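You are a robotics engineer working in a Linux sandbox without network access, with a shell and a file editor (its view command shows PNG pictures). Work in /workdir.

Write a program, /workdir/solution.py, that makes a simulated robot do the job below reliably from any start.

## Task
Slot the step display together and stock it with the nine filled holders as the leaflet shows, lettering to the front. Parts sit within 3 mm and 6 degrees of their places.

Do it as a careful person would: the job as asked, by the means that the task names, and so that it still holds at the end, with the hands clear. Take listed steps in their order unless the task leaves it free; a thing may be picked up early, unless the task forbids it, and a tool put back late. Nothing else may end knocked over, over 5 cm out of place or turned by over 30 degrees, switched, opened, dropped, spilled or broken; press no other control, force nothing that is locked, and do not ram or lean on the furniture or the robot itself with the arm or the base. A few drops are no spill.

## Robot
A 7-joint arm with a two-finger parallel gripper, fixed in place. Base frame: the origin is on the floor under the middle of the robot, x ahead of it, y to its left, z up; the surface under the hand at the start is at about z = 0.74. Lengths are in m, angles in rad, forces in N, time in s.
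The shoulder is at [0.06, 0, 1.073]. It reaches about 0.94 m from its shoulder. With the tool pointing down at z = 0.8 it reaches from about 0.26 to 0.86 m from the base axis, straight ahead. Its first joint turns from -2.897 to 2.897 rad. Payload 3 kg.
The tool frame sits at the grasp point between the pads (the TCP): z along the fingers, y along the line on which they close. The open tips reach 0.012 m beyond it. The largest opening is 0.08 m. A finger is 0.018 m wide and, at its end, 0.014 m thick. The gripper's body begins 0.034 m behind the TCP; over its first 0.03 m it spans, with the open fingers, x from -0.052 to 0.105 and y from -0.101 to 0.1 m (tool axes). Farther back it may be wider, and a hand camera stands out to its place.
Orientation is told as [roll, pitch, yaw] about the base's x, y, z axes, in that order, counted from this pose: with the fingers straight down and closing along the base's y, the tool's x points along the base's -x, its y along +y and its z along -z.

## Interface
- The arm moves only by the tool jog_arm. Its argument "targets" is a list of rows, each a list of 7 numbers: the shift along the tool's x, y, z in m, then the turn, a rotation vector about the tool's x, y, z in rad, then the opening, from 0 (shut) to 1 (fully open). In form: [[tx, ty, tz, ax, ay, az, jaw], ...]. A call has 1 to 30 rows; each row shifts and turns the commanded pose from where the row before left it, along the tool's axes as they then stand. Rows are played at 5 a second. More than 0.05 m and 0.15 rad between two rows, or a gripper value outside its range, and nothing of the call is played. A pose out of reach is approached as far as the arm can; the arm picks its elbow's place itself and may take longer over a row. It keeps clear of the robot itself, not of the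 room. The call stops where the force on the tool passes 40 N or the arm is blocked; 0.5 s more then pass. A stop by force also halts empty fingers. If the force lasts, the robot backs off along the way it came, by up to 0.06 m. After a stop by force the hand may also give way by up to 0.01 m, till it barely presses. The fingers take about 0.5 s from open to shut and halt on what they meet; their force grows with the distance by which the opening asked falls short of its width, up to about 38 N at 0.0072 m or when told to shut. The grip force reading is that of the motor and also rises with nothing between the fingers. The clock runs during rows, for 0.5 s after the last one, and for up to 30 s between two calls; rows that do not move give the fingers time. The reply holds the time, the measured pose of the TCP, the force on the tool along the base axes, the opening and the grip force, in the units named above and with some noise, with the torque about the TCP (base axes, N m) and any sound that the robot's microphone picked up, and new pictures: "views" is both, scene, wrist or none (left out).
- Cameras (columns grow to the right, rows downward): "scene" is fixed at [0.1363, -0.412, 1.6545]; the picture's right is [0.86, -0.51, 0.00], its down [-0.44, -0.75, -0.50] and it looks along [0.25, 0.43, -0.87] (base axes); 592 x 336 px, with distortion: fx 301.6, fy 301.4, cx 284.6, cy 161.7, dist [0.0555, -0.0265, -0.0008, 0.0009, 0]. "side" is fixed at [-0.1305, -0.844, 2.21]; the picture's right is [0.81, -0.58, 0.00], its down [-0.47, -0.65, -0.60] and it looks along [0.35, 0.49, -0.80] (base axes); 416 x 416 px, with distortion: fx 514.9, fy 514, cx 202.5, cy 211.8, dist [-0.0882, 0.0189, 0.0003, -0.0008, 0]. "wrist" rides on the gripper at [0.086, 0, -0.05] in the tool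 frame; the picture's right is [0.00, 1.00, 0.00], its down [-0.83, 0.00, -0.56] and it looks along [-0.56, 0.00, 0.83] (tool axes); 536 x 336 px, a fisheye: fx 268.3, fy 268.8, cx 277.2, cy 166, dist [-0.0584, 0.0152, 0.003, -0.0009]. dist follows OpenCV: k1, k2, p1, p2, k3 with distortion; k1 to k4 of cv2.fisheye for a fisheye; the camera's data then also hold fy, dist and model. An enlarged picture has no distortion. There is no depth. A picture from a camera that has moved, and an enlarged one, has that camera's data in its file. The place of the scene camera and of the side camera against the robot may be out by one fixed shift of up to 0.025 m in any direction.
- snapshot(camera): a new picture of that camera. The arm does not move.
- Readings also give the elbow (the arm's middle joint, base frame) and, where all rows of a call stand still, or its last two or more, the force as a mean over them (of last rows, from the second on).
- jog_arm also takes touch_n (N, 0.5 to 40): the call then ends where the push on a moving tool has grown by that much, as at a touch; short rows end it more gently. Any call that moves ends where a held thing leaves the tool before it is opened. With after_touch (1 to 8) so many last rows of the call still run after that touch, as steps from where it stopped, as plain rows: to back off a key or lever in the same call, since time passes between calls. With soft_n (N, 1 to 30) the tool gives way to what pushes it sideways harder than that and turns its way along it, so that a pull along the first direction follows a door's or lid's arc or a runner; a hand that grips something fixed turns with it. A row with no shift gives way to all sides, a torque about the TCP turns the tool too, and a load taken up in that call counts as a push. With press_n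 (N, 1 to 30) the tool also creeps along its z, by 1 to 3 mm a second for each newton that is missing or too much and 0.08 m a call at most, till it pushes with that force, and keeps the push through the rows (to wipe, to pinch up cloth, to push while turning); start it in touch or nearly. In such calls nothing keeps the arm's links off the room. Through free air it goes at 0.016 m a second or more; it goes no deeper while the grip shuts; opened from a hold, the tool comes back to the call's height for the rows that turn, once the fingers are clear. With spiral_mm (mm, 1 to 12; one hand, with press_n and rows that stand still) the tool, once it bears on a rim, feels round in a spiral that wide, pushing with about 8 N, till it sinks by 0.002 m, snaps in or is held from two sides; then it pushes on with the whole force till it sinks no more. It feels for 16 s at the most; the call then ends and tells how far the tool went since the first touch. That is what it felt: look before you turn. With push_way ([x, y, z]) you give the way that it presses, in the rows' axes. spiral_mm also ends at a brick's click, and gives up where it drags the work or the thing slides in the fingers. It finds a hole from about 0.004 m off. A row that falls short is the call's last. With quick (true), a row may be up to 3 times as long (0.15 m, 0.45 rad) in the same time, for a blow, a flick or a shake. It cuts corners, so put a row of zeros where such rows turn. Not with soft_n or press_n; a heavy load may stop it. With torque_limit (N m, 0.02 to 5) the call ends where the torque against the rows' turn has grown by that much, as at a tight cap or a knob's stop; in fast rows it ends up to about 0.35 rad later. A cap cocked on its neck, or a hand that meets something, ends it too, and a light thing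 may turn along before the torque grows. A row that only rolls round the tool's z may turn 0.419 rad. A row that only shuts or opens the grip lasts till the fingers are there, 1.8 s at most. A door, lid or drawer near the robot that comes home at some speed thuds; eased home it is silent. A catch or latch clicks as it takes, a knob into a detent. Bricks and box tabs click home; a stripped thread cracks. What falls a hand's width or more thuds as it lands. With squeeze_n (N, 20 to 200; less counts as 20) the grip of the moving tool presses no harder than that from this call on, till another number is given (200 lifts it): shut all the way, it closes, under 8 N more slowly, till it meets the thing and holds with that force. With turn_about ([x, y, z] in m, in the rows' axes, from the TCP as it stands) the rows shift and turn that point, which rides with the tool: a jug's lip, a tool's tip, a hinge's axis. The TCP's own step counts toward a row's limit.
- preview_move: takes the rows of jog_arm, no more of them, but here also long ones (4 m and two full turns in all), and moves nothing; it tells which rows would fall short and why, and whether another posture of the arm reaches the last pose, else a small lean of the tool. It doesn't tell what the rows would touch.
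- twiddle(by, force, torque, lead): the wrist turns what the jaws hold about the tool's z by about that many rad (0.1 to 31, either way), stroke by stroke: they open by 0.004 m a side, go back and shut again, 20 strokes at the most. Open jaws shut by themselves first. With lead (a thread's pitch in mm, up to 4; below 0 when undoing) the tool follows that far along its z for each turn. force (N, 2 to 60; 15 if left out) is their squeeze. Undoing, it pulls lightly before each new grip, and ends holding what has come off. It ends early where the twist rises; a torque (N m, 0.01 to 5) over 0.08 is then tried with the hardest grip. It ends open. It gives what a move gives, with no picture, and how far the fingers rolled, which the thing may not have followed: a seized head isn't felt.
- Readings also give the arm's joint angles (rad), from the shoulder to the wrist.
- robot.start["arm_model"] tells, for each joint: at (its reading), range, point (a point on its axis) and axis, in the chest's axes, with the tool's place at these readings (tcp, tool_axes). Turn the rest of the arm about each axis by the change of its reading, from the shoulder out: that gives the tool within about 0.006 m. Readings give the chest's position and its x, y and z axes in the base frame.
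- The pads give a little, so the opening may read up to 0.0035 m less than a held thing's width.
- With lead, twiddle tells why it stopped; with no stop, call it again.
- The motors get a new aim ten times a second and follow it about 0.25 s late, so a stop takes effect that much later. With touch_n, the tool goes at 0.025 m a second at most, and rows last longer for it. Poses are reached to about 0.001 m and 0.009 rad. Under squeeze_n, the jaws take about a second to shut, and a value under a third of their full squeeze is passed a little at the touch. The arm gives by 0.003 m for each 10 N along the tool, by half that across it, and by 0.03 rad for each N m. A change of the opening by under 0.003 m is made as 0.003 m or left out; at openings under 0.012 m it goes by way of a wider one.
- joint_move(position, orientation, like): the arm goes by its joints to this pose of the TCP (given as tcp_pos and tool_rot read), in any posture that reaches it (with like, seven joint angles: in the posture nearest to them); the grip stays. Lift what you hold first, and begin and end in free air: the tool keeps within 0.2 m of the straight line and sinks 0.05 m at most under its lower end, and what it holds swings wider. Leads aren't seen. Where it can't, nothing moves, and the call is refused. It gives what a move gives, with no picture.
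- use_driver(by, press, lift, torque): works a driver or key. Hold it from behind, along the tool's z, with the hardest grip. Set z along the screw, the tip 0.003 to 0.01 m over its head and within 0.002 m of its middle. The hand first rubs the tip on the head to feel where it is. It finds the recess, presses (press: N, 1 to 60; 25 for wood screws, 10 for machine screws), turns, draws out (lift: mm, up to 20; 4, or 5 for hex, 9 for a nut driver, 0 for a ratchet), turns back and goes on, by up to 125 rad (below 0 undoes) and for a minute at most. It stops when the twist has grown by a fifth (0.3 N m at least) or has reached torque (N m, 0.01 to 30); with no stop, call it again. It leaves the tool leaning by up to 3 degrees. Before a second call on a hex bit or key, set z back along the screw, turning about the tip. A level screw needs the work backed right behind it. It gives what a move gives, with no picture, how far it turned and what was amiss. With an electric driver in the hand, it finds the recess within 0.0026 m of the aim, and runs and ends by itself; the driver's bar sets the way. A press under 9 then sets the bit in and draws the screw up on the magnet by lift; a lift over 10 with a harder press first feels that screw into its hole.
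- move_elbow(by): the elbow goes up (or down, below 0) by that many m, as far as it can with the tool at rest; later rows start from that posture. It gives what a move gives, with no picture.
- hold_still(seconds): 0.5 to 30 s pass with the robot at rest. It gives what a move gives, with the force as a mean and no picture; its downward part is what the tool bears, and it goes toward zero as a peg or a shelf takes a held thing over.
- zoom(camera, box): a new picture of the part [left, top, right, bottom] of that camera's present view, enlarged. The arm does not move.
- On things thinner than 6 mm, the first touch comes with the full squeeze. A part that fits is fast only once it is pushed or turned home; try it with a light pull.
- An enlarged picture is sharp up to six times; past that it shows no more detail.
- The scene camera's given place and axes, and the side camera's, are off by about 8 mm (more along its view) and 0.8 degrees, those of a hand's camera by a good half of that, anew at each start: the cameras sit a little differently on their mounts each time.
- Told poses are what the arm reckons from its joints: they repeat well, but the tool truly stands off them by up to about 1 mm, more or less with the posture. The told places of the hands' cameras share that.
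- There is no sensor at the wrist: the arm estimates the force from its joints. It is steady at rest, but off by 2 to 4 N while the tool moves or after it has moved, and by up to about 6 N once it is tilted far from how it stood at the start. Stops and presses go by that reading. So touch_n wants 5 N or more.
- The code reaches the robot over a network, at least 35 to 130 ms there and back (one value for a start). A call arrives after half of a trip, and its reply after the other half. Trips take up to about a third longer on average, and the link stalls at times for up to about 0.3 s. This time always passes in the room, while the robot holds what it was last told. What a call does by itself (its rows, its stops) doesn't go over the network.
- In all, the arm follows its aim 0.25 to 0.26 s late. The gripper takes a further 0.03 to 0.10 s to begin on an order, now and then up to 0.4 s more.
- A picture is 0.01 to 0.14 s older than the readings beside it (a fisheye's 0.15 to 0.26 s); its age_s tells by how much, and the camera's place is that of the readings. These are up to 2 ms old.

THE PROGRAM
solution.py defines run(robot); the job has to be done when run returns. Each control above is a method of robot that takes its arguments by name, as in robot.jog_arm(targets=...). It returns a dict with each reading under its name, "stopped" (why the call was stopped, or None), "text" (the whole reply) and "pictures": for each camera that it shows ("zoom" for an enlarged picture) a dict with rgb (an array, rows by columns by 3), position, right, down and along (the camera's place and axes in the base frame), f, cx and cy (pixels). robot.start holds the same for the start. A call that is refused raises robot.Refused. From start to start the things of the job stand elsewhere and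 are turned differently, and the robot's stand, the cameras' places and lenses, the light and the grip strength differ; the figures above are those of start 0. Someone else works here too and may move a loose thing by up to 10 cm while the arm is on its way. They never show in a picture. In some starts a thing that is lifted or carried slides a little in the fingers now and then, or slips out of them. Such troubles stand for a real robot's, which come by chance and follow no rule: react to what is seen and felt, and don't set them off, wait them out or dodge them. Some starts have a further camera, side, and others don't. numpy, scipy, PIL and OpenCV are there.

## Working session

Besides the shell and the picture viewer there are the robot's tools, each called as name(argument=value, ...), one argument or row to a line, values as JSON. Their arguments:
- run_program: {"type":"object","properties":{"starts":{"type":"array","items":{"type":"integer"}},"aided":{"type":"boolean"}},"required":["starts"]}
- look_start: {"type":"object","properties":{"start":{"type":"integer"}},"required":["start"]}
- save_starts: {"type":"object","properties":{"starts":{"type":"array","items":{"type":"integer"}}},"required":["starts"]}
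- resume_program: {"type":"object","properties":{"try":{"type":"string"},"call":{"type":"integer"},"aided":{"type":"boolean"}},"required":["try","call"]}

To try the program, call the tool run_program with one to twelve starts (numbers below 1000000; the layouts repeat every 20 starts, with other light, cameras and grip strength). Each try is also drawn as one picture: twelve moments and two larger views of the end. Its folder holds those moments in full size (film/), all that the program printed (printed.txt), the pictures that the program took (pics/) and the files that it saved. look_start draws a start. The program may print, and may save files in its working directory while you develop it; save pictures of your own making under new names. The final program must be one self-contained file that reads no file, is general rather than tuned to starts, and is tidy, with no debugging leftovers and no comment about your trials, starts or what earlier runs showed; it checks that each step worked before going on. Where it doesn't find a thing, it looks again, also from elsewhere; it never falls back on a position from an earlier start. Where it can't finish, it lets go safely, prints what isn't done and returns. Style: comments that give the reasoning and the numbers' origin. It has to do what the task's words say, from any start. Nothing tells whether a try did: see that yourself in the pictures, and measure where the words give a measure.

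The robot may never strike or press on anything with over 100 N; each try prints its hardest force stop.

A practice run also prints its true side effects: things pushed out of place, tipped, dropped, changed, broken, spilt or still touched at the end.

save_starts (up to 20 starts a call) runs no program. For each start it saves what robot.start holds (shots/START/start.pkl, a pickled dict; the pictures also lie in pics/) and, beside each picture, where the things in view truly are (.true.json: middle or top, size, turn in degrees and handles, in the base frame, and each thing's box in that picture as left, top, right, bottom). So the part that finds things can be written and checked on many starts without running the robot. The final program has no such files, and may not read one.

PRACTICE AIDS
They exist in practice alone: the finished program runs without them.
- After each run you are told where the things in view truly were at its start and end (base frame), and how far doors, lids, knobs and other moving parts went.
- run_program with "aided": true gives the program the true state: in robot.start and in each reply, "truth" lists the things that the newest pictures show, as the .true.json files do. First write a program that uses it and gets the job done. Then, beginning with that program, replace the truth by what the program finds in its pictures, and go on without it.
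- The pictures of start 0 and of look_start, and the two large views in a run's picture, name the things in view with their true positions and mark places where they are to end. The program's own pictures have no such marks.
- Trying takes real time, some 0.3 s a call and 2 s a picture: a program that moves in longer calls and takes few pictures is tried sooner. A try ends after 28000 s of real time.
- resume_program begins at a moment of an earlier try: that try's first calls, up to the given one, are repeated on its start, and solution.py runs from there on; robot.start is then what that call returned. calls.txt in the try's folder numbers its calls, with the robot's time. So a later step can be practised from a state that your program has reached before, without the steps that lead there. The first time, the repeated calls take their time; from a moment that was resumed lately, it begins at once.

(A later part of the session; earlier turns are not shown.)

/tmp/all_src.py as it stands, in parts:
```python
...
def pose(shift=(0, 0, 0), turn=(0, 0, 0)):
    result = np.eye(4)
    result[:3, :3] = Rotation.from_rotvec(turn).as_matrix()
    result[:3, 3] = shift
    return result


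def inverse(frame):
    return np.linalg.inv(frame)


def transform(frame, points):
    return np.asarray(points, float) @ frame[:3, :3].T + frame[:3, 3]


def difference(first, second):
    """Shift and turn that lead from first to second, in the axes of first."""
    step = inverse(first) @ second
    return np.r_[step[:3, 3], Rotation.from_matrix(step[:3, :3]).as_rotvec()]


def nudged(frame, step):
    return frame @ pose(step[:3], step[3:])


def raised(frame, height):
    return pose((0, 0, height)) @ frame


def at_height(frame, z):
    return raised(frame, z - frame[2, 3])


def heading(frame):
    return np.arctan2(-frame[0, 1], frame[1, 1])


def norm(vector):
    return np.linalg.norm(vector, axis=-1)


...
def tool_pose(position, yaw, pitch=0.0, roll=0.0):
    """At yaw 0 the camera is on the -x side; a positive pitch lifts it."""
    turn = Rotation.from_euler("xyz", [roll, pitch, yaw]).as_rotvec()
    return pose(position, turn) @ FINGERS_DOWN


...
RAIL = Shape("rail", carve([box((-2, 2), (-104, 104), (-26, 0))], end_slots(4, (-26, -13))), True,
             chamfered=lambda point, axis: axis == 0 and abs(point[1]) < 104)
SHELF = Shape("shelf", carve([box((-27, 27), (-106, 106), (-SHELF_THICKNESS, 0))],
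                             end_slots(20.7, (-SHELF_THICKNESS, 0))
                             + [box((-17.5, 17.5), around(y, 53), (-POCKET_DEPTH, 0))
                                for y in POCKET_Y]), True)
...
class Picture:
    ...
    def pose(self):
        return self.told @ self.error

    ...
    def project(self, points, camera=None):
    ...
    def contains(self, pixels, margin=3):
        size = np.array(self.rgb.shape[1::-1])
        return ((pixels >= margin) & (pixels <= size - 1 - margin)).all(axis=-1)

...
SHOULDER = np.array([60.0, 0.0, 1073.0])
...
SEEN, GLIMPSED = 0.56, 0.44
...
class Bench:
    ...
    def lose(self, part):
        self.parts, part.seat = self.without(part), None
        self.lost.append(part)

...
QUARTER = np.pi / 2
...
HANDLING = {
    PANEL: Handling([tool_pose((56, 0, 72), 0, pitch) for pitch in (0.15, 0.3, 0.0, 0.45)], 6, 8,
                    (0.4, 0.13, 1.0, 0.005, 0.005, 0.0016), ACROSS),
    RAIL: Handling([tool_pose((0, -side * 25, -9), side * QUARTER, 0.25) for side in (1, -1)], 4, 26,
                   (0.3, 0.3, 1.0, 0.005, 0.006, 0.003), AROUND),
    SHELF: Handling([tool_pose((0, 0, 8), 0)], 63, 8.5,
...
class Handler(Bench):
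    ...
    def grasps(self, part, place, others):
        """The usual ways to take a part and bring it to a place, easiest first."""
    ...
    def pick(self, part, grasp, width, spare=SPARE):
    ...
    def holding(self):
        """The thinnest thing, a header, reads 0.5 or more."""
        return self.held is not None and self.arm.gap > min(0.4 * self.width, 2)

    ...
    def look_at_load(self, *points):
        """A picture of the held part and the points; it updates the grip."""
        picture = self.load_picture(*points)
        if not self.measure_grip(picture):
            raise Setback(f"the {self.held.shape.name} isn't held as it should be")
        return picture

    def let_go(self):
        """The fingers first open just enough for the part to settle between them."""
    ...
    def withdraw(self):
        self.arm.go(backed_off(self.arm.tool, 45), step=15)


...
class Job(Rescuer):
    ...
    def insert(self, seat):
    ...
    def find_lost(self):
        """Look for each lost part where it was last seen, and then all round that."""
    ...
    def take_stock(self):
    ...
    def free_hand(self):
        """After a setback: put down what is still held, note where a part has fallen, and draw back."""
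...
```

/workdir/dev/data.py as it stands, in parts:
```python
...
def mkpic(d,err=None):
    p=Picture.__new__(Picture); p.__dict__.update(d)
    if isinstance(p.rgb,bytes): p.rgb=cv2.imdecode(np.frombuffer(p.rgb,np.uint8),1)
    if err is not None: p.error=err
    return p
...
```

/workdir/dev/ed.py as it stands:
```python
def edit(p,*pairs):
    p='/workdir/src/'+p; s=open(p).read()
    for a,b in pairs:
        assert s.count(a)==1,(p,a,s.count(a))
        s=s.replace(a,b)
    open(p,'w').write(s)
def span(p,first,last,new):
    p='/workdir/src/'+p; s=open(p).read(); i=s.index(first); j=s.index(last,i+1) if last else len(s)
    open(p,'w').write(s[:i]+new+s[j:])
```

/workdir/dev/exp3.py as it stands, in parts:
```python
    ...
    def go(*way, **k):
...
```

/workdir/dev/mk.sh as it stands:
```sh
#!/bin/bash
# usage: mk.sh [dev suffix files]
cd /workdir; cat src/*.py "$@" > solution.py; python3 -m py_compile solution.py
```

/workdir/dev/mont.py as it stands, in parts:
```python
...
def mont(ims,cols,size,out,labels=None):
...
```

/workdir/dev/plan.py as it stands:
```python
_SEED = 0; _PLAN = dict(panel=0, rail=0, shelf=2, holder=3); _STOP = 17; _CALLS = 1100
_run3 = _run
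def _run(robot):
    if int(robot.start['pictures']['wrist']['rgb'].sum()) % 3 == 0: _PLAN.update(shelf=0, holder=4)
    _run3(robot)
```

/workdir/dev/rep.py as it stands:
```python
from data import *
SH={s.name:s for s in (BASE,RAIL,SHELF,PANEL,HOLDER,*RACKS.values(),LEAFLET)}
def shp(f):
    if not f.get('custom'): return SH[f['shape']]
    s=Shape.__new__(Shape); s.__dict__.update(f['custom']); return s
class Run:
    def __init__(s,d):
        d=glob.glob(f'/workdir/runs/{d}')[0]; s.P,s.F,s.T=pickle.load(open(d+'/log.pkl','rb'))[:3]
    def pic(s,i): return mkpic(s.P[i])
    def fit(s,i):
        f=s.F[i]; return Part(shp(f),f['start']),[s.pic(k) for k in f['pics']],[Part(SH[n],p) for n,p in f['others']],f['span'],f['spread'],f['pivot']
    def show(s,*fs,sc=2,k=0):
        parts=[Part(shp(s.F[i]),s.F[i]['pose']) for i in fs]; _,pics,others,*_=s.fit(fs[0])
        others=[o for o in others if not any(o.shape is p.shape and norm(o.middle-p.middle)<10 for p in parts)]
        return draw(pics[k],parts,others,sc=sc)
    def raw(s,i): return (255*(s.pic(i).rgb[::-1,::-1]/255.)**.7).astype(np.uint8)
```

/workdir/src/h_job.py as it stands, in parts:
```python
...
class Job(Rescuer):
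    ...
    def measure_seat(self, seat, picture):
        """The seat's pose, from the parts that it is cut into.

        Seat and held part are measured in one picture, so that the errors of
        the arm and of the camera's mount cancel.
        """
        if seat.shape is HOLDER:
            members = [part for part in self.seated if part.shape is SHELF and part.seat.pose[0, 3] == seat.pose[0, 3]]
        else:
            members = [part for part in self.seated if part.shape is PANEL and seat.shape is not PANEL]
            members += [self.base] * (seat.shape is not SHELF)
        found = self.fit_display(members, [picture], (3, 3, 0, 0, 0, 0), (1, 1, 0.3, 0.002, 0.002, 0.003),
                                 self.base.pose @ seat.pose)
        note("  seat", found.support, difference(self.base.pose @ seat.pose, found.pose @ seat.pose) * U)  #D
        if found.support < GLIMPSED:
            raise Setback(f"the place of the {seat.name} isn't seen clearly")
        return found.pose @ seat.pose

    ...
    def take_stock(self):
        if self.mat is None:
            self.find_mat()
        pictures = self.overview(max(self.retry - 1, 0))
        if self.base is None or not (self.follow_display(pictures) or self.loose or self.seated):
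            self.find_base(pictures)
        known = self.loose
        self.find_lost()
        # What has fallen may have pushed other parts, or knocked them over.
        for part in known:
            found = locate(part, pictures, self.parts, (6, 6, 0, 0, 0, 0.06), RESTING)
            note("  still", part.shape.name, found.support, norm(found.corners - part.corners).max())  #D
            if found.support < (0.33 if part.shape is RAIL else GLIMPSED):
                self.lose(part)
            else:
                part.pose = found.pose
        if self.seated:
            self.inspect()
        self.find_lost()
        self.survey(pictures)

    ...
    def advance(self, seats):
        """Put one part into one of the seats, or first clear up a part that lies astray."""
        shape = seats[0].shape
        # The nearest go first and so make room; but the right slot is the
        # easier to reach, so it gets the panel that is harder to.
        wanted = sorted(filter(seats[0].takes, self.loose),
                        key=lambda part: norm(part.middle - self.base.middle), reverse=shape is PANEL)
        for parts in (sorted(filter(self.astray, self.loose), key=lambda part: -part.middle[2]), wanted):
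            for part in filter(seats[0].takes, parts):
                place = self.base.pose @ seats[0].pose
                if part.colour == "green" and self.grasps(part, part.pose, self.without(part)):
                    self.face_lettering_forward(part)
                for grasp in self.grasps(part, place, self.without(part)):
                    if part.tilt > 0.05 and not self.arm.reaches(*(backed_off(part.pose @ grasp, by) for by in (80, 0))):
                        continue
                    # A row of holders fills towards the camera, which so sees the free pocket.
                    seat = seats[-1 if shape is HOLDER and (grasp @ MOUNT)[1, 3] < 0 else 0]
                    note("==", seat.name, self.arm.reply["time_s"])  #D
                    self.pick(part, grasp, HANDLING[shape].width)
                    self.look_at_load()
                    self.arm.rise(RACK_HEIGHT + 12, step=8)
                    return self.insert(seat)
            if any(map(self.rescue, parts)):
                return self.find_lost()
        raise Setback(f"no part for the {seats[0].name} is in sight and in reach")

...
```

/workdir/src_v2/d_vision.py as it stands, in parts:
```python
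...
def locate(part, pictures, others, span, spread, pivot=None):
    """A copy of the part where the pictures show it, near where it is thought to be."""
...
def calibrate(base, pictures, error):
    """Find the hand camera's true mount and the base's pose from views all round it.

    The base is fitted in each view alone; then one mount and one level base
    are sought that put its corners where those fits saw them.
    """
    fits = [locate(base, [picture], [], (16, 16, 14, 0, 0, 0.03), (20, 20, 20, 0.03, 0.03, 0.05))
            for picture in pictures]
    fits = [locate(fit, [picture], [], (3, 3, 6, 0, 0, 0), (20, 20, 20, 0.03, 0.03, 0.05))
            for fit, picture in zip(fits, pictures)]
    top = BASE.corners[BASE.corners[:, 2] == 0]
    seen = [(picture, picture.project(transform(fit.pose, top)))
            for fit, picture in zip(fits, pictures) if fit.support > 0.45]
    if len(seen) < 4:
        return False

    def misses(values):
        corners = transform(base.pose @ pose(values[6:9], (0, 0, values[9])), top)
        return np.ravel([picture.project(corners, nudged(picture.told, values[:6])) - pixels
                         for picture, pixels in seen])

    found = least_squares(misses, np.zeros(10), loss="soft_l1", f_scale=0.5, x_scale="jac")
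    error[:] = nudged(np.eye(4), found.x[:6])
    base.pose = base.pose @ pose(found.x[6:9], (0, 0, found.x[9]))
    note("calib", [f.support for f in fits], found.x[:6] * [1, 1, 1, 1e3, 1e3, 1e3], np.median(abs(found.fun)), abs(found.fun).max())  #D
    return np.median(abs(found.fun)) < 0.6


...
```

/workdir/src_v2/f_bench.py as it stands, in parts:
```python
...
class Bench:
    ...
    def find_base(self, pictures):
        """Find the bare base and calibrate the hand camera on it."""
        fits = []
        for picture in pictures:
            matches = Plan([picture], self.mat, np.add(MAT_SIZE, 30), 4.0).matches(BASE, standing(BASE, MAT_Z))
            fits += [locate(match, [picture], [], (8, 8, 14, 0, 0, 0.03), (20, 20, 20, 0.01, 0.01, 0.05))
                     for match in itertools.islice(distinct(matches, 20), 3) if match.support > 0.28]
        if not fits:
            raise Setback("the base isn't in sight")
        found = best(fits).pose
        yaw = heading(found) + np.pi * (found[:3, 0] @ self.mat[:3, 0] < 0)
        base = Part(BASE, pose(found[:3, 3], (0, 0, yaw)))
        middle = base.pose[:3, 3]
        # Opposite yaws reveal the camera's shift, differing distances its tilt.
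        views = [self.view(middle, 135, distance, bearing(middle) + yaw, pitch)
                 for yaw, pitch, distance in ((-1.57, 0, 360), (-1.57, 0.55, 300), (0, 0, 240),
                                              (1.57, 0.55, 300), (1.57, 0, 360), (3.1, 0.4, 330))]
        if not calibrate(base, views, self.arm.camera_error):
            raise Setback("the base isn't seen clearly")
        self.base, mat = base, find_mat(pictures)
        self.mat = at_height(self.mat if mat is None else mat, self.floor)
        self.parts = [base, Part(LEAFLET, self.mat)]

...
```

```bash
cd /workdir && python3 - <<'E'
import sys; sys.path.insert(0,'dev')
from ed import *
edit('d_vision.py',
('''    are sought that put its corners where those fits saw them.
''','''    are sought that put its corners where those fits saw them. Only views
    with the base off to one side tell the camera's roll from the base's turn.
'''),
('''    seen = [(picture, picture.project(transform(fit.pose, top)))
            for fit, picture in zip(fits, pictures) if fit.support > 0.45]
    if len(seen) < 4:
        return False
''','''    seen = [(picture, picture.project(transform(fit.pose, top)))
            for fit, picture in zip(fits, pictures) if fit.support > 0.45]
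    if len(seen) < 0.7 * len(pictures):
        return False
'''),
('''        return np.ravel([picture.project(corners, nudged(picture.told, values[:6])) - pixels
                         for picture, pixels in seen])''',
'''        return np.vstack([(picture.project(corners, nudged(picture.told, values[:6])) - pixels)[picture.contains(pixels)]
                          for picture, pixels in seen]).ravel()'''))
edit('f_bench.py',('calibrate(base, views, self','calibrate(base, pictures + views, self'))
E
cat > /tmp/v.py <<'E'
from rep import *
for name in ('022_start0','022_start12','022_start15','022_start5','022_start8','022_start9','017_start11920','017_start3102'):
    R=Run(name); k=[i for i,f in enumerate(R.F) if f['shape']=='rail'][0]
    part,pics,others,span,spread,piv=R.fit(k); base=others[0]
    k0=[i for i,f in enumerate(R.F) if f['pics']==[8]][0]; base.pose=R.F[k0]['start']
    err=np.eye(4); P=[mkpic(R.P[i],err) for i in range(2,14)]
    calibrate(base,P,err); pics=P[:6]; part.pose=at_height(part.pose,base.pose[2,3]+14)
    print(name, base.pose[:3,3], np.degrees(heading(base.pose)).round(2), round(locate(part,pics,others,span,spread).support,2),*[difference(base.pose,locate(base,[p],others,(5,5,0,0,0,0),(5,5,.01,.001,.001,.1)).pose)[:2].round(1) for p in pics[::2]])
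E
dev/py /tmp/v.py | cut -c1-170
```

```text
calib [0.74 0.7  0.84 0.87 0.89 0.87 0.77 0.85 0.86 0.81 0.71 0.84] [-5.12 -0.52  5.55  6.74 -0.11  8.44] 0.17 4.38
022_start0 [544.53  33.97 756.25] 0.06 0.74 [ 0.2 -0.1] [-0.3 -0. ] [0.1 0.1]
calib [0.86 0.83 0.81 0.88 0.92 0.91 0.84 0.84 0.85 0.79 0.88 0.81] [ 0.94  1.22  1.51  0.04  1.48 -2.73] 0.16 0.78
022_start12 [467.6  443.12 756.93] 44.96 0.77 [ 0.2 -0.7] [ 0.3 -0. ] [-0.2  0.1]
calib [0.77 0.76 0.85 0.86 0.85 0.86 0.82 0.82 0.83 0.78 0.86 0.8 ] [ 0.7   1.92 -6.24 -4.23 -4.6  -5.41] 0.21 1.49
022_start15 [465.55 515.86 755.79] 45.08 0.74 [-0.2 -0.6] [-0.   0.3] [0.2 0.3]
calib [0.89 0.84 0.86 0.88 0.91 0.9  0.86 0.84 0.85 0.79 0.89 0.81] [-2.24  0.58 -5.11 -6.22 -0.92 -3.04] 0.22 1.17
022_start5 [467.07 516.   756.73] 44.99 0.84 [-0.2 -0.6] [-0.1  0.3] [0.1 0.4]
calib [0.74 0.71 0.86 0.87 0.86 0.85 0.8  0.88 0.88 0.85 0.83 0.87] [ 1.36 -5.11  1.18 -0.3  -4.55  4.31] 0.19 0.56
022_start8 [431.08 480.01 756.73] 45.0 0.76 [ 0.3 -0.3] [-0.   0.1] [0.3 0.2]
calib [0.77 0.76 0.86 0.87 0.87 0.9  0.8  0.86 0.84 0.76 0.9  0.83] [ 5.22 -2.5  -1.04  2.71  0.94 -3.94] 0.22 1.04
022_start9 [395.13 586.82 756.71] 45.06 0.77 [-0.1 -0.2] [0.2 0.1] [-0.3 -0.3]
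calib [0.84 0.82 0.83 0.86 0.88 0.89 0.83 0.83 0.85 0.78 0.81 0.81] [-0.72  3.77  6.08 -6.23 -5.31  4.71] 0.25 0.78
017_start11920 [544.01  35.17 756.33] 0.06 0.76 [ 0.2 -0.7] [-0.1  0.7] [ 0.5 -0. ]
calib [0.86 0.85 0.83 0.87 0.91 0.91 0.87 0.84 0.86 0.78 0.89 0.81] [-3.14 -0.77  2.13 -4.06  1.38  4.68] 0.12 1.8
017_start3102 [395.78 443.56 756.81] 45.04 0.82 [ 0.1 -0.4] [ 0.  -0.1] [0.  0.2]
```

```bash
cd /workdir && python3 - <<'E'
import sys; sys.path.insert(0,'dev')
from ed import *
edit('d_vision.py',('len(seen) < 0.7 * len(pictures)','len(seen) < 8'))
edit('h_job.py',('(0.33 if part.shape is RAIL else GLIMPSED)','GLIMPSED'))
E
for s in 3 6 9; do echo "--- $s"; dev/ev 022 $s 90 | sed -n '/back shelf/,$p' | sed -E 's/ f[0-9]+ +/ /; s/ plain//; s/ is in sight and in reach//' | uniq | head -24; done
```

```text
--- 3
p43 == back shelf 294
p45 == DROP shelf 21 [-75 231 34]
p59 SEARCH shelf 0.80 [-49 253 0.33] [-0.00 -0.00 1.00] 
p61 == back shelf 428
p67 == middle shelf 471
p69 == DROP shelf 28 [-39 1.39 95]
p79 SEARCH shelf 0.42 [-25 -2.82 54] [0.93 -0.37 -0.04] 
p87 SEARCH shelf 0.70 [86 3.90 6.97] [-1.00 0.00 0.01] 
p89 !! no rescue shelf 0
p89 == middle shelf 652
p95 !! no rescue shelf 0
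p95 !! SETBACK no part for the front shelf
p111 SEARCH shelf 0.61 [89 -1.77 61] [-1.00 -0.00 0.04] 
p111 !! no rescue shelf 0
p111 !! SETBACK no part for the front shelf
p127 SEARCH shelf 0.55 [97 -8.82 27] [-0.99 0.01 -0.13] 
p135 SEARCH shelf 0.46 [152 13 20] [0.99 0.02 -0.16] 
p143 SEARCH shelf 0.37 [89 12 12] [-1.00 0.04 -0.06] 
p151 SEARCH shelf 0.44 [91 6.58 9.11] [-1.00 0.01 0.03] 
p159 SEARCH shelf 0.55 [-86 5.46 11] [-1.00 -0.00 0.03] 
p167 SEARCH shelf 0.38 [111 -91 55] [0.98 -0.19 -0.03] 
p171 SEARCH shelf 0.35 [91 -18 14] [-1.00 0.01 0.03] 
p171 !! SETBACK a shelf is nowhere to be seen
p183 SEARCH shelf 0.44 [87 -3.22 62] [1.00 -0.03 -0.06] 
--- 6
p45 == back shelf 305
p47 == DROP shelf 7 [-113 215 34]
p61 SEARCH shelf 0.81 [-93 235 9.79] [0.00 0.00 1.00] 
p63 == back shelf 444
p69 == middle shelf 501
p71 == DROP shelf 32 [-7.14 -0.22 122]
p85 SEARCH shelf 0.81 [-105 -3.29 17] [0.66 0.00 0.75] 
p87 !! no rescue shelf 0
p87 == middle shelf 643
p93 !! no rescue shelf 0
p93 !! SETBACK no part for the front shelf
p101 !! no rescue shelf 0
p101 !! SETBACK no part for the front shelf
p109 !! no rescue shelf 0
p109 !! SETBACK no part for the front shelf
p119 !! no rescue shelf 0
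p119 !! SETBACK no part for the front shelf
p129 !! no rescue shelf 0
p129 !! SETBACK no part for the front shelf
--- 9
p91 == back shelf 647
p93 == DROP shelf 27 [-66 15 85]
p103 SEARCH shelf 0.42 [-105 26 21] [-1.00 -0.01 -0.08] 
p111 SEARCH shelf 0.44 [-96 25 25] [-0.98 -0.00 -0.22] 
p119 SEARCH shelf 0.84 [-94 24 14] [-0.90 -0.00 -0.44] 
p121 !! no rescue shelf 0
p121 == back shelf 891
p127 !! no rescue shelf 0
p127 == middle shelf 945
p129 == DROP shelf 1 [-175 256 24]
p143 SEARCH shelf 0.82 [-193 269 0.63] [0.00 -0.00 1.00] 
p145 !! no rescue shelf 0
p145 == middle shelf 1085
p151 !! no rescue shelf 0
p151 !! SETBACK no part for the front shelf
p159 !! no rescue shelf 0
p159 !! SETBACK no part for the front shelf
p167 !! no rescue shelf 0
p167 !! SETBACK no part for the front shelf
p177 !! no rescue shelf 0
p177 !! SETBACK no part for the front shelf
p187 !! no rescue shelf 0
p187 !! SETBACK no part for the front shelf
```

```bash
cd /workdir && for d in 022_start15 017_start7514 017_start5309 022_start11 017_start4204; do echo "-- $d"; awk '/==/{on=($0~/shelf/)} on&&/ pick| down| shut|  grip|left the tool;|carry|==/' runs/$d/log.txt | sed -E 's/^c[0-9]+ p[0-9]+ f[0-9]+ +//; s/([0-9]\.[0-9])[0-9]/\1/g' | awk '/^==/{printf "\n"} /^pick/{printf "pick %s | ",$2} /^down/{printf "down %s F%s | ",$4,$10} /^shut/{printf "shut %s %s | ",$2,$3} /^grip/{printf "g%s z%s gap%s | ",$2,$5,$9} /left the/{printf "DROP row %s",$6} /^carry/{printf "carry %s %s | ",$2,$3}' | cut -c1-200; echo; done
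```

```text
-- 022_start15

pick 0.7 | down -0.2 F0.2] | shut 62.4 24.2 | g0.7 z0.2 gap62.4 | carry 40 147.5 | DROP row 21:
pick 0.7 | down 0.1 F-0.3] | shut 62.4 23.9 | g0.7 z0.0 gap62.4 | carry 37 147.6 | DROP row 6:
pick 0.7 | down -0.1 F1.1] | shut 53.4 24.5 | g0.7 z-0.2 gap53.4 | carry 21 69.8 | g0.7 z-0.0 gap53.4 | 

-- 017_start7514

pick 0.8 | down 0.5 F1.7] | shut 61.9 40.5 | g0.8 z-0.0 gap61.9 | g0.7 z0.1 gap61.9 | g0.7 z-0.0 gap61.9 | g0.7 z0.0 gap61.9 | 
pick 0.8 | down 0.2 F0.7] | shut 61.9 40.9 | g0.7 z0.6 gap61.9 | g0.7 z3.0 gap61.9 | g0.7 z-0.0 gap61.9 | g0.6 z-0.0 gap61.9 | 
pick 0.8 | down 0.1 F1.6] | shut 61.9 40.5 | g0.7 z0.2 gap61.9 | DROP row 4:
pick 0.8 | down 0.3 F2.3] | shut 61.9 40.8 | g0.7 z0.1 gap61.9 | DROP row 6:
pick 0.8 | down 0.3 F4.2] | shut 61.9 40.6 | g0.8 z0.2 gap61.9 | DROP row 4:

-- 017_start5309

pick 0.8 | down 0.2 F3.4] | DROP row 5:
pick 0.8 | down 0.6 F0.0] | shut 62.2 30.0 | g0.7 z-0.3 gap62.2 | DROP row 9:

-- 022_start11

pick 0.8 | down 0.0 F0.2] | shut 62.1 34.4 | g0.7 z0.1 gap62.1 | carry 40 147.7 | g0.7 z0.0 gap62.1 | g0.7 z-0.0 gap62.1 | g0.7 z0.0 gap62.1 | 
pick 0.8 | down -0.3 F1.4] | shut 62.1 33.7 | g0.7 z0.2 gap62.1 | carry 33 147.8 | 

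pick 0.8 | down -0.3 F-0.8] | shut 62.1 33.8 | g0.7 z0.0 gap62.1 | carry 25 147.7 | g0.7 z0.1 gap62.1 | g0.7 z-0.0 gap62.1 | g0.7 z0.0 gap62.1 | 
pick 0.8 | down -1.2 F1.0] | shut 62.1 33.8 | g0.7 z0.9 gap62.1 | carry 29 110.7 | 

pick 0.8 | down -0.0 F1.4] | shut 62.1 33.8 | g0.8 z-0.1 gap62.1 | carry 17 110.8 | g0.7 z0.0 gap62.1 | g0.7 z-0.0 gap62.1 | g0.7 z-0.0 gap62.1 | g0.7 z0.0 gap62.1 | 

-- 017_start4204

pick 0.8 | down 0.2 F-1.8] | shut 62.2 28.1 | g0.8 z0.2 gap62.2 | g0.7 z0.1 gap62.2 | g0.7 z-0.0 gap62.2 | g0.7 z0.0 gap62.2 | 
pick 0.8 | down 0.9 F-1.6] | shut 62.2 27.5 | g0.8 z0.0 gap62.2 | g0.7 z0.1 gap62.2 | g0.7 z0.0 gap62.2 | g0.7 z0.0 gap62.2 | 
pick 0.8 | down 0.3 F0.5] | shut 62.2 27.8 | g0.8 z0.1 gap62.2 | g0.7 z0.0 gap62.2 | g0.7 z0.0 gap62.2 | g0.7 z0.0 gap62.2 | 
```

```bash
cd /workdir && cat > dev/exp5.py <<'E'
def _work(self):
    self.take_stock(); arm = self.arm; out = []
    for kind in 'RRRRRREEEEEEEEERRRR':
        try:
            part = sorted([p for p in self.loose if p.shape is SHELF and p.tilt < .1], key=lambda p: -norm(p.middle - SHOULDER))[-1]
            grasp, width = (HANDLING[SHELF].grasps[0], 63) if kind == 'R' else (tool_pose((0, 0, max(-4, self.floor + 13 - part.pose[2, 3])), QUARTER), 54)
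            self.pick(part, grasp, width, 12 if kind == 'R' else 7); home = arm.tool; self.look_at_load(); g0 = self.grip
            top = raised(home, 100)
            arm.go(raised(home, 20), top, self.base.pose @ pose((0, -50, 0)) @ inverse(self.base.pose) @ top, top, raised(home, 30), step=10)
            self.look_at_load(); d = difference(np.eye(4), self.grip @ inverse(g0)) * U
            out.append(kind + ('' if abs(d[2]) < 1 and abs(d[4]) < 15 else '(%.0f,%.0f)' % (d[2], d[4])))
            arm.go(home @ g0 @ inverse(self.grip), step=4, touch_n=7); self.let_go(); self.withdraw()
        except Setback as e:
            out.append(kind + '[' + str(e)[11:26] + ']')
            try:
                if self.holding(): self.free_hand()
                elif self.held: p, self.held = self.held, None; self.lose(p)
                self.find_lost()
            except Setback as e: out.append('!'); self.lost = []
        except IndexError: break
    import builtins; builtins.print(' '.join(out))
Job.work = _work
E
dev/mk.sh dev/log.py dev/exp3.py dev/plan.py dev/exp5.py; for s in 5 11 14; do echo "--- $s"; dev/ev 022 $s 190 | sed -n '/yellow holder/,$p' | sed -E 's/ f[0-9]+ +/ /; s/ plain//; s/ is in sight and in reach//; s/([0-9]\.[0-9])[0-9]([] ])/\1\2/g; s/ holder//' | grep -v "== [a-z]* (" | cut -c1-100| uniq -f1 | head -19; done
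```

```text
--- 5
p76 == DROP 1 [48 -70 177]
p90 SEARCH yellow 0.7 [47 -68 153] [-0.0 0.0 1.0] 
p112 == DROP 17 [-112 -164 69]
p126 SEARCH blue 0.8 [-112 -182 46] [0.0 0.0 1.0] 
p136 == DROP 11 [-83 -93 120]
p150 SEARCH yellow 0.8 [-171 -95 5.0] [1.0 0.0 0.0] 
p152 == RESCUE 51 True 0.6 0.0 [21 0.0 55]
p155 set down True [0.3 -0.3 0.0 -4.8 3.0 -0.6] [1.8 -3.0 4.5]
p156 !! SETBACK the isn't where it was seen
p170 SEARCH pink 0.7 [-62 -262 46] [0.0 0.0 1.0] 
p180 SEARCH yellow 0.8 [-49 21 17] [1.0 0.0 0.0] 
p180 !! no rescue 0
p181 !! SETBACK the fingers don't get round the
p197 SEARCH pink 0.8 [-59 -263 46] [-0.0 0.0 1.0] 
p207 SEARCH yellow 0.9 [-67 148 4.9] [1.0 -0.0 0.0] 
p215 SEARCH yellow 0.7 [-1.6 -0.2 80] [0.1 -0.0 -0.9] 
p223 SEARCH yellow 0.6 [-50 30 19] [0.9 -0.1 0.0] 
p223 !! no rescue 0
p223 !! SETBACK no part for the yellow (back left)
--- 11
p106 == DROP 30 [-6.6 24 175]
p120 SEARCH yellow 0.8 [3.6 7.6 125] [-0.1 0.1 0.9] 
p136 == DROP 11 [-56 -116 121]
p150 SEARCH blue 0.8 [-56 -214 13] [-0.0 1.0 -0.0] 
p152 == RESCUE 1 True 0.0 -0.0 [16 0.0 97]
p155 set down True [0.6 -0.3 0.6 -0.8 -1.4 3.0] [-2.1 0.5 4.0]
p155 !! no rescue 0
p167 !! SETBACK no part for the blue (middle right)
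p175 !! no rescue 0
p175 !! SETBACK no part for the blue (middle right)
p183 !! no rescue 0
p183 !! SETBACK no part for the blue (middle right)
p193 !! no rescue 0
p193 !! SETBACK no part for the blue (middle right)
p203 !! no rescue 0
p203 !! SETBACK no part for the blue (middle right)
--- 14
p72 == DROP 1 [48 -11 177]
p86 SEARCH yellow 0.8 [47 -9.7 153] [0.0 0.0 1.0] 
p102 == DROP 23 [-7.3 -4.4 149]
p116 SEARCH yellow 0.7 [-6.4 -21 82] [-0.0 0.0 -1.0] 
p118 == RESCUE 51 False 1.2 -0.0 [7.0 -0.0 55]
p121 set down True [-0.6 0.1 -0.4 4.3 -0.0 0.8] [-0.3 1.6 2.3]
p121 == RESCUE 51 True 0.3 0.0 [7.0 -0.0 55]
p124 set down False [-5.6 -1.9 26 -11 15 3.4] [-1.4 3.4 0.4]
p132 SEARCH yellow 0.8 [-112 167 4.2] [1.0 -0.0 -0.0] 
p132 == RESCUE 51 True 0.4 -0.0 [20 -0.0 55]
p135 set down True [-8.3 -0.9 27 -6.3 17 -0.3] [-1.7 1.1 1.3]
p147 !! SETBACK no part for the blue (middle right)
p163 SEARCH yellow 0.7 [-155 164 4.0] [1.0 0.0 0.0] 
p163 == RESCUE 51 True 0.3 0.0 [7.0 -0.0 55]
p166 set down True [0.4 -0.5 1.0 0.9 -0.7 -0.4] [0.8 1.0 4.3]
p166 !! SETBACK no part for the blue (middle right)
```

run_program(
  starts=[15,7514,5309,4204,9718],
  aided=true,
)

```text
start 15: the program ran to its end; ended at 696 s after 390 calls; force stops 0; side effects: none; picture: runs/023_start15/film.png
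truly, at the start (base frame, m): stepped side panel middle [0.305, 0.723, 0.797], turned -135.0 degrees; stepped side panel middle [0.337, 0.755, 0.797], turned -135.0 degrees; name board middle [0.324, 0.372, 0.759], turned -45.0 degrees; pocket shelf middle [0.14, 0.567, 0.758], turned -45.0 degrees; filled gift holder middle [0.605, 0.282, 0.804], turned -47.0 degrees; filled gift holder middle [0.47, 0.252, 0.804], turned -135.0 degrees; filled gift holder middle [0.733, 0.295, 0.804], turned -33.0 degrees; notched rail middle [0.349, 0.397, 0.759], turned -45.0 degrees; pocket shelf middle [0.197, 0.624, 0.758], turned -45.0 degrees; filled gift holder middle [0.592, 0.154, 0.804], turned -51.0 degrees; filled gift holder middle [0.62, 0.422, 0.804], turned 102.0 degrees; filled gift holder middle [0.534, 0.212, 0.804], turned -37.0 degrees; notched rail middle [0.375, 0.423, 0.759], turned -45.0 degrees; pocket shelf middle [0.253, 0.68, 0.758], turned -45.0 degrees; filled gift holder middle [0.663, 0.224, 0.804], turned -55.0 degrees; filled gift holder middle [0.668, 0.34, 0.804], turned -79.0 degrees
truly, at the end (base frame, m): stepped side panel middle [0.305, 0.723, 0.797], turned -135.0 degrees; stepped side panel middle [0.337, 0.755, 0.797], turned -135.0 degrees; name board middle [0.324, 0.372, 0.759], turned -45.0 degrees; pocket shelf middle [0.156, 0.546, 0.758], turned -46.0 degrees; filled gift holder middle [0.605, 0.282, 0.804], turned -47.0 degrees; filled gift holder middle [0.47, 0.252, 0.804], turned -135.0 degrees; filled gift holder middle [0.733, 0.295, 0.804], turned -33.0 degrees; notched rail middle [0.349, 0.397, 0.759], turned -45.0 degrees; pocket shelf middle [0.197, 0.624, 0.758], turned -45.0 degrees; filled gift holder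 middle [0.592, 0.154, 0.804], turned -51.0 degrees; filled gift holder middle [0.62, 0.422, 0.804], turned 102.0 degrees; filled gift holder middle [0.534, 0.212, 0.804], turned -37.0 degrees; notched rail middle [0.375, 0.423, 0.759], turned -45.0 degrees; pocket shelf middle [0.253, 0.68, 0.758], turned -45.0 degrees; filled gift holder middle [0.663, 0.224, 0.804], turned -55.0 degrees; filled gift holder middle [0.668, 0.34, 0.804], turned -79.0 degrees
R R R R R R E E E E E E E[row 22: the hel] E E R R R R[row 15: the hel]
seated 0

start 7514: the program ran to its end; ended at 967 s after 445 calls; force stops 0; side effects: none; picture: runs/023_start7514/film.png
truly, at the start (base frame, m): stepped side panel middle [0.199, 0.688, 0.797], turned -135.0 degrees; stepped side panel middle [0.231, 0.72, 0.797], turned -135.0 degrees; name board middle [0.218, 0.337, 0.759], turned -45.0 degrees; pocket shelf middle [0.034, 0.532, 0.758], turned -45.0 degrees; filled gift holder middle [0.499, 0.247, 0.804], turned -47.0 degrees; filled gift holder middle [0.382, 0.244, 0.804], turned -143.0 degrees; filled gift holder middle [0.61, 0.268, 0.804], turned 21.0 degrees; notched rail middle [0.243, 0.362, 0.759], turned -45.0 degrees; pocket shelf middle [0.091, 0.588, 0.758], turned -45.0 degrees; filled gift holder middle [0.486, 0.118, 0.804], turned -51.0 degrees; filled gift holder middle [0.511, 0.376, 0.804], turned -44.0 degrees; filled gift holder middle [0.428, 0.176, 0.804], turned -37.0 degrees; notched rail middle [0.269, 0.387, 0.759], turned -45.0 degrees; pocket shelf middle [0.147, 0.645, 0.758], turned -45.0 degrees; filled gift holder middle [0.557, 0.189, 0.804], turned -55.0 degrees; filled gift holder middle [0.569, 0.318, 0.804],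 turned -48.0 degrees
truly, at the end (base frame, m): stepped side panel middle [0.199, 0.688, 0.797], turned -135.0 degrees; stepped side panel middle [0.23, 0.72, 0.797], turned -135.0 degrees; name board middle [0.218, 0.337, 0.759], turned -45.0 degrees; pocket shelf middle [0.067, 0.53, 0.757], turned -45.0 degrees; filled gift holder middle [0.499, 0.247, 0.804], turned -47.0 degrees; filled gift holder middle [0.382, 0.245, 0.804], turned -143.0 degrees; filled gift holder middle [0.61, 0.268, 0.804], turned 22.0 degrees; notched rail middle [0.243, 0.362, 0.759], turned -45.0 degrees; pocket shelf middle [0.093, 0.586, 0.758], turned -44.0 degrees; filled gift holder middle [0.486, 0.118, 0.804], turned -51.0 degrees; filled gift holder middle [0.511, 0.376, 0.804], turned -44.0 degrees; filled gift holder middle [0.428, 0.176, 0.804], turned -37.0 degrees; notched rail middle [0.269, 0.388, 0.759], turned -45.0 degrees; pocket shelf middle [0.147, 0.645, 0.758], turned -45.0 degrees; filled gift holder middle [0.557, 0.189, 0.804], turned -55.0 degrees; filled gift holder middle [0.569, 0.318, 0.804], turned -48.0 degrees
R R R R R R E E E E E[row 21: the hel] E[ don't get roun] E[ don't get roun] E[ don't get roun] E[ don't get roun] R R[row 9: the held] R R
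seated 0

start 5309: the program ran to its end; ended at 752 s after 389 calls; force stops 0; side effects: none; picture: runs/023_start5309/film.png
truly, at the start (base frame, m): stepped side panel middle [0.234, 0.794, 0.797], turned -135.0 degrees; stepped side panel middle [0.266, 0.826, 0.797], turned -135.0 degrees; name board middle [0.253, 0.443, 0.759], turned -45.0 degrees; pocket shelf middle [0.069, 0.638, 0.758], turned -45.0 degrees; filled gift holder middle [0.534, 0.353, 0.804], turned -47.0 degrees; filled gift holder middle [0.42, 0.351, 0.804], turned -88.0 degrees; filled gift holder middle [0.661, 0.352, 0.804], turned -67.0 degrees; notched rail middle [0.279, 0.468, 0.759], turned -45.0 degrees; pocket shelf middle [0.126, 0.694, 0.758], turned -45.0 degrees; filled gift holder middle [0.521, 0.224, 0.804], turned -51.0 degrees; filled gift holder middle [0.536, 0.492, 0.804], turned -138.0 degrees; filled gift holder middle [0.463, 0.282, 0.804], turned -37.0 degrees; notched rail middle [0.304, 0.494, 0.759], turned -45.0 degrees; pocket shelf middle [0.182, 0.751, 0.758], turned -45.0 degrees; filled gift holder middle [0.592, 0.295, 0.804], turned -55.0 degrees; filled gift holder middle [0.605, 0.424, 0.804], turned -48.0 degrees
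truly, at the end (base frame, m): stepped side panel middle [0.234, 0.794, 0.797], turned -135.0 degrees; stepped side panel middle [0.266, 0.826, 0.797], turned -135.0 degrees; name board middle [0.253, 0.443, 0.759], turned -45.0 degrees; pocket shelf middle [0.07, 0.635, 0.758], turned -45.0 degrees; filled gift holder middle [0.534, 0.353, 0.804], turned -47.0 degrees; filled gift holder middle [0.42, 0.351, 0.804], turned -88.0 degrees; filled gift holder middle [0.661, 0.352, 0.804], turned -67.0 degrees; notched rail middle [0.279, 0.468, 0.759], turned -45.0 degrees; pocket shelf middle [0.126, 0.694, 0.758], turned -45.0 degrees; filled gift holder middle [0.521, 0.224, 0.804], turned -51.0 degrees; filled gift holder middle [0.536, 0.492, 0.804], turned -138.0 degrees; filled gift holder middle [0.463, 0.282, 0.804], turned -37.0 degrees; notched rail middle [0.304, 0.494, 0.759], turned -45.0 degrees; pocket shelf middle [0.182, 0.751, 0.758], turned -45.0 degrees; filled gift holder middle [0.592, 0.295, 0.804], turned -55.0 degrees; filled gift holder middle [0.605, 0.424, 0.804], turned -48.0 degrees
R R R R[row 5: the held] R R E E E[row 8: the held] E E E E E E R R R R
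seated 0

start 4204: the program ran to its end; ended at 698 s after 371 calls; force stops 0; side effects: none; picture: runs/023_start4204/film.png
truly, at the start (base frame, m): stepped side panel middle [0.269, 0.759, 0.797], turned -135.0 degrees; stepped side panel middle [0.301, 0.791, 0.797], turned -135.0 degrees; name board middle [0.289, 0.407, 0.759], turned -45.0 degrees; pocket shelf middle [0.105, 0.602, 0.758], turned -45.0 degrees; filled gift holder middle [0.569, 0.318, 0.804], turned -47.0 degrees; filled gift holder middle [0.441, 0.305, 0.804], turned -40.0 degrees; filled gift holder middle [0.698, 0.33, 0.804], turned -33.0 degrees; notched rail middle [0.314, 0.433, 0.759], turned -45.0 degrees; pocket shelf middle [0.161, 0.659, 0.758], turned -45.0 degrees; filled gift holder middle [0.561, 0.207, 0.804], turned 34.0 degrees; filled gift holder middle [0.582, 0.446, 0.804], turned -44.0 degrees; filled gift holder middle [0.499, 0.247, 0.804], turned -37.0 degrees; notched rail middle [0.339, 0.458, 0.759], turned -45.0 degrees; pocket shelf middle [0.218, 0.716, 0.758], turned -45.0 degrees; filled gift holder middle [0.627, 0.26, 0.804], turned -55.0 degrees; filled gift holder middle [0.64, 0.388, 0.804], turned -48.0 degrees
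truly, at the end (base frame, m): stepped side panel middle [0.269, 0.759, 0.797], turned -135.0 degrees; stepped side panel middle [0.301, 0.791, 0.797], turned -135.0 degrees; name board middle [0.289, 0.407, 0.759], turned -45.0 degrees; pocket shelf middle [0.102, 0.602, 0.758], turned -45.0 degrees; filled gift holder middle [0.569, 0.318, 0.804], turned -47.0 degrees; filled gift holder middle [0.441, 0.305, 0.804], turned -40.0 degrees; filled gift holder middle [0.698, 0.33, 0.804], turned -33.0 degrees; notched rail middle [0.314, 0.433, 0.759], turned -45.0 degrees; pocket shelf middle [0.161, 0.659, 0.758], turned -45.0 degrees; filled gift holder middle [0.561, 0.207, 0.804], turned 34.0 degrees; filled gift holder middle [0.582, 0.446, 0.804], turned -44.0 degrees; filled gift holder middle [0.499, 0.247, 0.804], turned -37.0 degrees; notched rail middle [0.339, 0.458, 0.759], turned -45.0 degrees; pocket shelf middle [0.218, 0.716, 0.758], turned -45.0 degrees; filled gift holder middle [0.627, 0.26, 0.804], turned -55.0 degrees; filled gift holder middle [0.64, 0.388, 0.804], turned -48.0 degrees
R R R R R R E[row 9: the held] E E E E E E E E R R R R
seated 0

start 9718: the program ran to its end; ended at 723 s after 379 calls; force stops 2, the hardest at 40 N; side effects: none; picture: runs/023_start9718/film.png
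truly, at the start (base frame, m): stepped side panel middle [0.269, 0.688, 0.797], turned -135.0 degrees; stepped side panel middle [0.301, 0.72, 0.797], turned -135.0 degrees; name board middle [0.289, 0.337, 0.759], turned -45.0 degrees; pocket shelf middle [0.105, 0.532, 0.758], turned -45.0 degrees; filled gift holder middle [0.571, 0.23, 0.804], turned 149.0 degrees; filled gift holder middle [0.441, 0.234, 0.804], turned -40.0 degrees; filled gift holder middle [0.698, 0.26, 0.804], turned -33.0 degrees; notched rail middle [0.314, 0.362, 0.759], turned -45.0 degrees; pocket shelf middle [0.161, 0.588, 0.758], turned -45.0 degrees; filled gift holder middle [0.557, 0.118, 0.804], turned -51.0 degrees; filled gift holder middle [0.582, 0.376, 0.804], turned -44.0 degrees; filled gift holder middle [0.499, 0.176, 0.804], turned -37.0 degrees; notched rail middle [0.339, 0.387, 0.759], turned -45.0 degrees; pocket shelf middle [0.218, 0.645, 0.758], turned -45.0 degrees; filled gift holder middle [0.627, 0.189, 0.804], turned -55.0 degrees; filled gift holder middle [0.64, 0.318, 0.804], turned -48.0 degrees
truly, at the end (base frame, m): stepped side panel middle [0.269, 0.688, 0.797], turned -135.0 degrees; stepped side panel middle [0.301, 0.72, 0.797], turned -135.0 degrees; name board middle [0.288, 0.337, 0.759], turned -45.0 degrees; pocket shelf middle [0.11, 0.526, 0.758], turned -45.0 degrees; filled gift holder middle [0.57, 0.23, 0.804], turned 149.0 degrees; filled gift holder middle [0.441, 0.234, 0.804], turned -40.0 degrees; filled gift holder middle [0.698, 0.26, 0.804], turned -33.0 degrees; notched rail middle [0.314, 0.362, 0.759], turned -45.0 degrees; pocket shelf middle [0.161, 0.588, 0.758], turned -45.0 degrees; filled gift holder middle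 [0.557, 0.118, 0.804], turned -51.0 degrees; filled gift holder middle [0.582, 0.376, 0.804], turned -44.0 degrees; filled gift holder middle [0.499, 0.176, 0.804], turned -37.0 degrees; notched rail middle [0.339, 0.388, 0.759], turned -45.0 degrees; pocket shelf middle [0.218, 0.645, 0.758], turned -45.0 degrees; filled gift holder middle [0.627, 0.189, 0.804], turned -55.0 degrees; filled gift holder middle [0.64, 0.318, 0.804], turned -48.0 degrees
R R R R R R E E E E E[row 7: the forc] E[row 1: the forc] E E E[row 11: the hel] R R R R
seated 0
```

```bash
cd /workdir && cat > /tmp/v.py <<'E'
from rep import *
for name,ids in (('022_start5',(152,153,154,155,156)),('022_start14',(122,124,135,166)),('022_start11',(153,155))):
    R=Run(name)
    for i in ids:
        B=R.P[i]['parts'][0][1]; T=inverse(B)@R.P[i]['tool']; print(name[4:],i,'tcp',T[:3,3].round(),'z',T[:3,2],'x',T[:3,0],'wrist',(T[:3,3]-207*T[:3,2]).round())
    print(' shoulder',transform(inverse(B),SHOULDER).round())
R=Run('022_start5'); R2=Run('022_start11')
mont([R.raw(i) for i in (152,155,156,159)]+[R2.raw(i) for i in (149,153,155,161)],4,340,'/tmp/a.png')
E
dev/py /tmp/v.py; grep -E "p15[2-6] " runs/022_start5/log.txt | grep -vE "align|placed|still" | cut -c1-150 | head -20
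```

```text
start5 152 tcp [ -3.   4. 288.] z [-0.07  0.07 -1.  ] x [-0.62  0.78  0.1 ] wrist [ 11. -11. 494.]
start5 153 tcp [-169.  -95.   52.] z [ 0.56  0.01 -0.83] x [-0.83  0.   -0.56] wrist [-285.  -97.  224.]
start5 154 tcp [-169.  -95.   41.] z [ 0.56  0.01 -0.83] x [-0.83  0.   -0.56] wrist [-285.  -97.  212.]
start5 155 tcp [-158. -150.   67.] z [ 0.72 -0.4  -0.56] x [ 0.49 -0.27  0.83] wrist [-308.  -67.  183.]
start5 156 tcp [ -46. -265.  135.] z [-0.  0. -1.] x [-0.03 -1.   -0.  ] wrist [ -46. -266.  342.]
 shoulder [-651.  -86.  316.]
start14 122 tcp [-130.  164.   51.] z [-0.3  -0.   -0.95] x [ 0.95  0.   -0.3 ] wrist [-69. 165. 249.]
start14 124 tcp [-157.  165.   73.] z [ 0.96  0.01 -0.28] x [ 0.28 -0.    0.96] wrist [-356.  164.  132.]
start14 135 tcp [-151.  165.   78.] z [ 0.91 -0.   -0.41] x [ 0.41 -0.01  0.91] wrist [-340.  165.  162.]
start14 166 tcp [-132.  169.   67.] z [-0.48 -0.83 -0.3 ] x [-0.14 -0.26  0.95] wrist [-34. 340. 129.]
 shoulder [-552. -127.  316.]
start11 153 tcp [ -50. -263.  135.] z [-0. -0. -1.] x [ 0.04  1.   -0.  ] wrist [ -50. -263.  342.]
start11 155 tcp [ -58. -297.  109.] z [-0.   -0.01 -1.  ] x [-0.49  0.87 -0.01] wrist [ -57. -295.  316.]
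 shoulder [-651.  -27.  316.]
c648 p152 f636   display 8 0.75 [-0.07 1.56 0.13 3.72 -6.31 1.54]
c649 p152 f642 !! {'every row is in reach': ''}
c649 p152 f642    preview every row is in reach
c650 p152 f642 !! {'every row is in reach': ''}
c650 p152 f642    preview every row is in reach
c651 p152 f642 !! {'every row is in reach': ''}
c651 p152 f642    preview every row is in reach
c652 p152 f642 !! {'every row is in reach': ''}
c652 p152 f642    preview every row is in reach
c653 p152 f642 !! {'every row is in reach': ''}
c653 p152 f642    preview every row is in reach
c654 p152 f642 !! {'every row is in reach': ''}
c654 p152 f642    preview every row is in reach
c655 p152 f642 !! {'every row is in reach': ''}
c655 p152 f642    preview every row is in reach
c656 p152 f642 !! {'every row is in reach': ''}
c656 p152 f642    preview every row is in reach
c657 p152 f642 !! {'would fall short': 'row 17 (row 17: joint 2, 5 at its end (1 is at the shoulder); short by 0.031 m and 0.017 rad; no clear posture
c657 p152 f642    preview would fall short: row 17 (row 17: joint 2, 5 at its end (1 is at the shoulder); short by 0.031 m and 0.017 rad; no clear pos
c658 p152 f642 !! {'every row is in reach': ''}
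```

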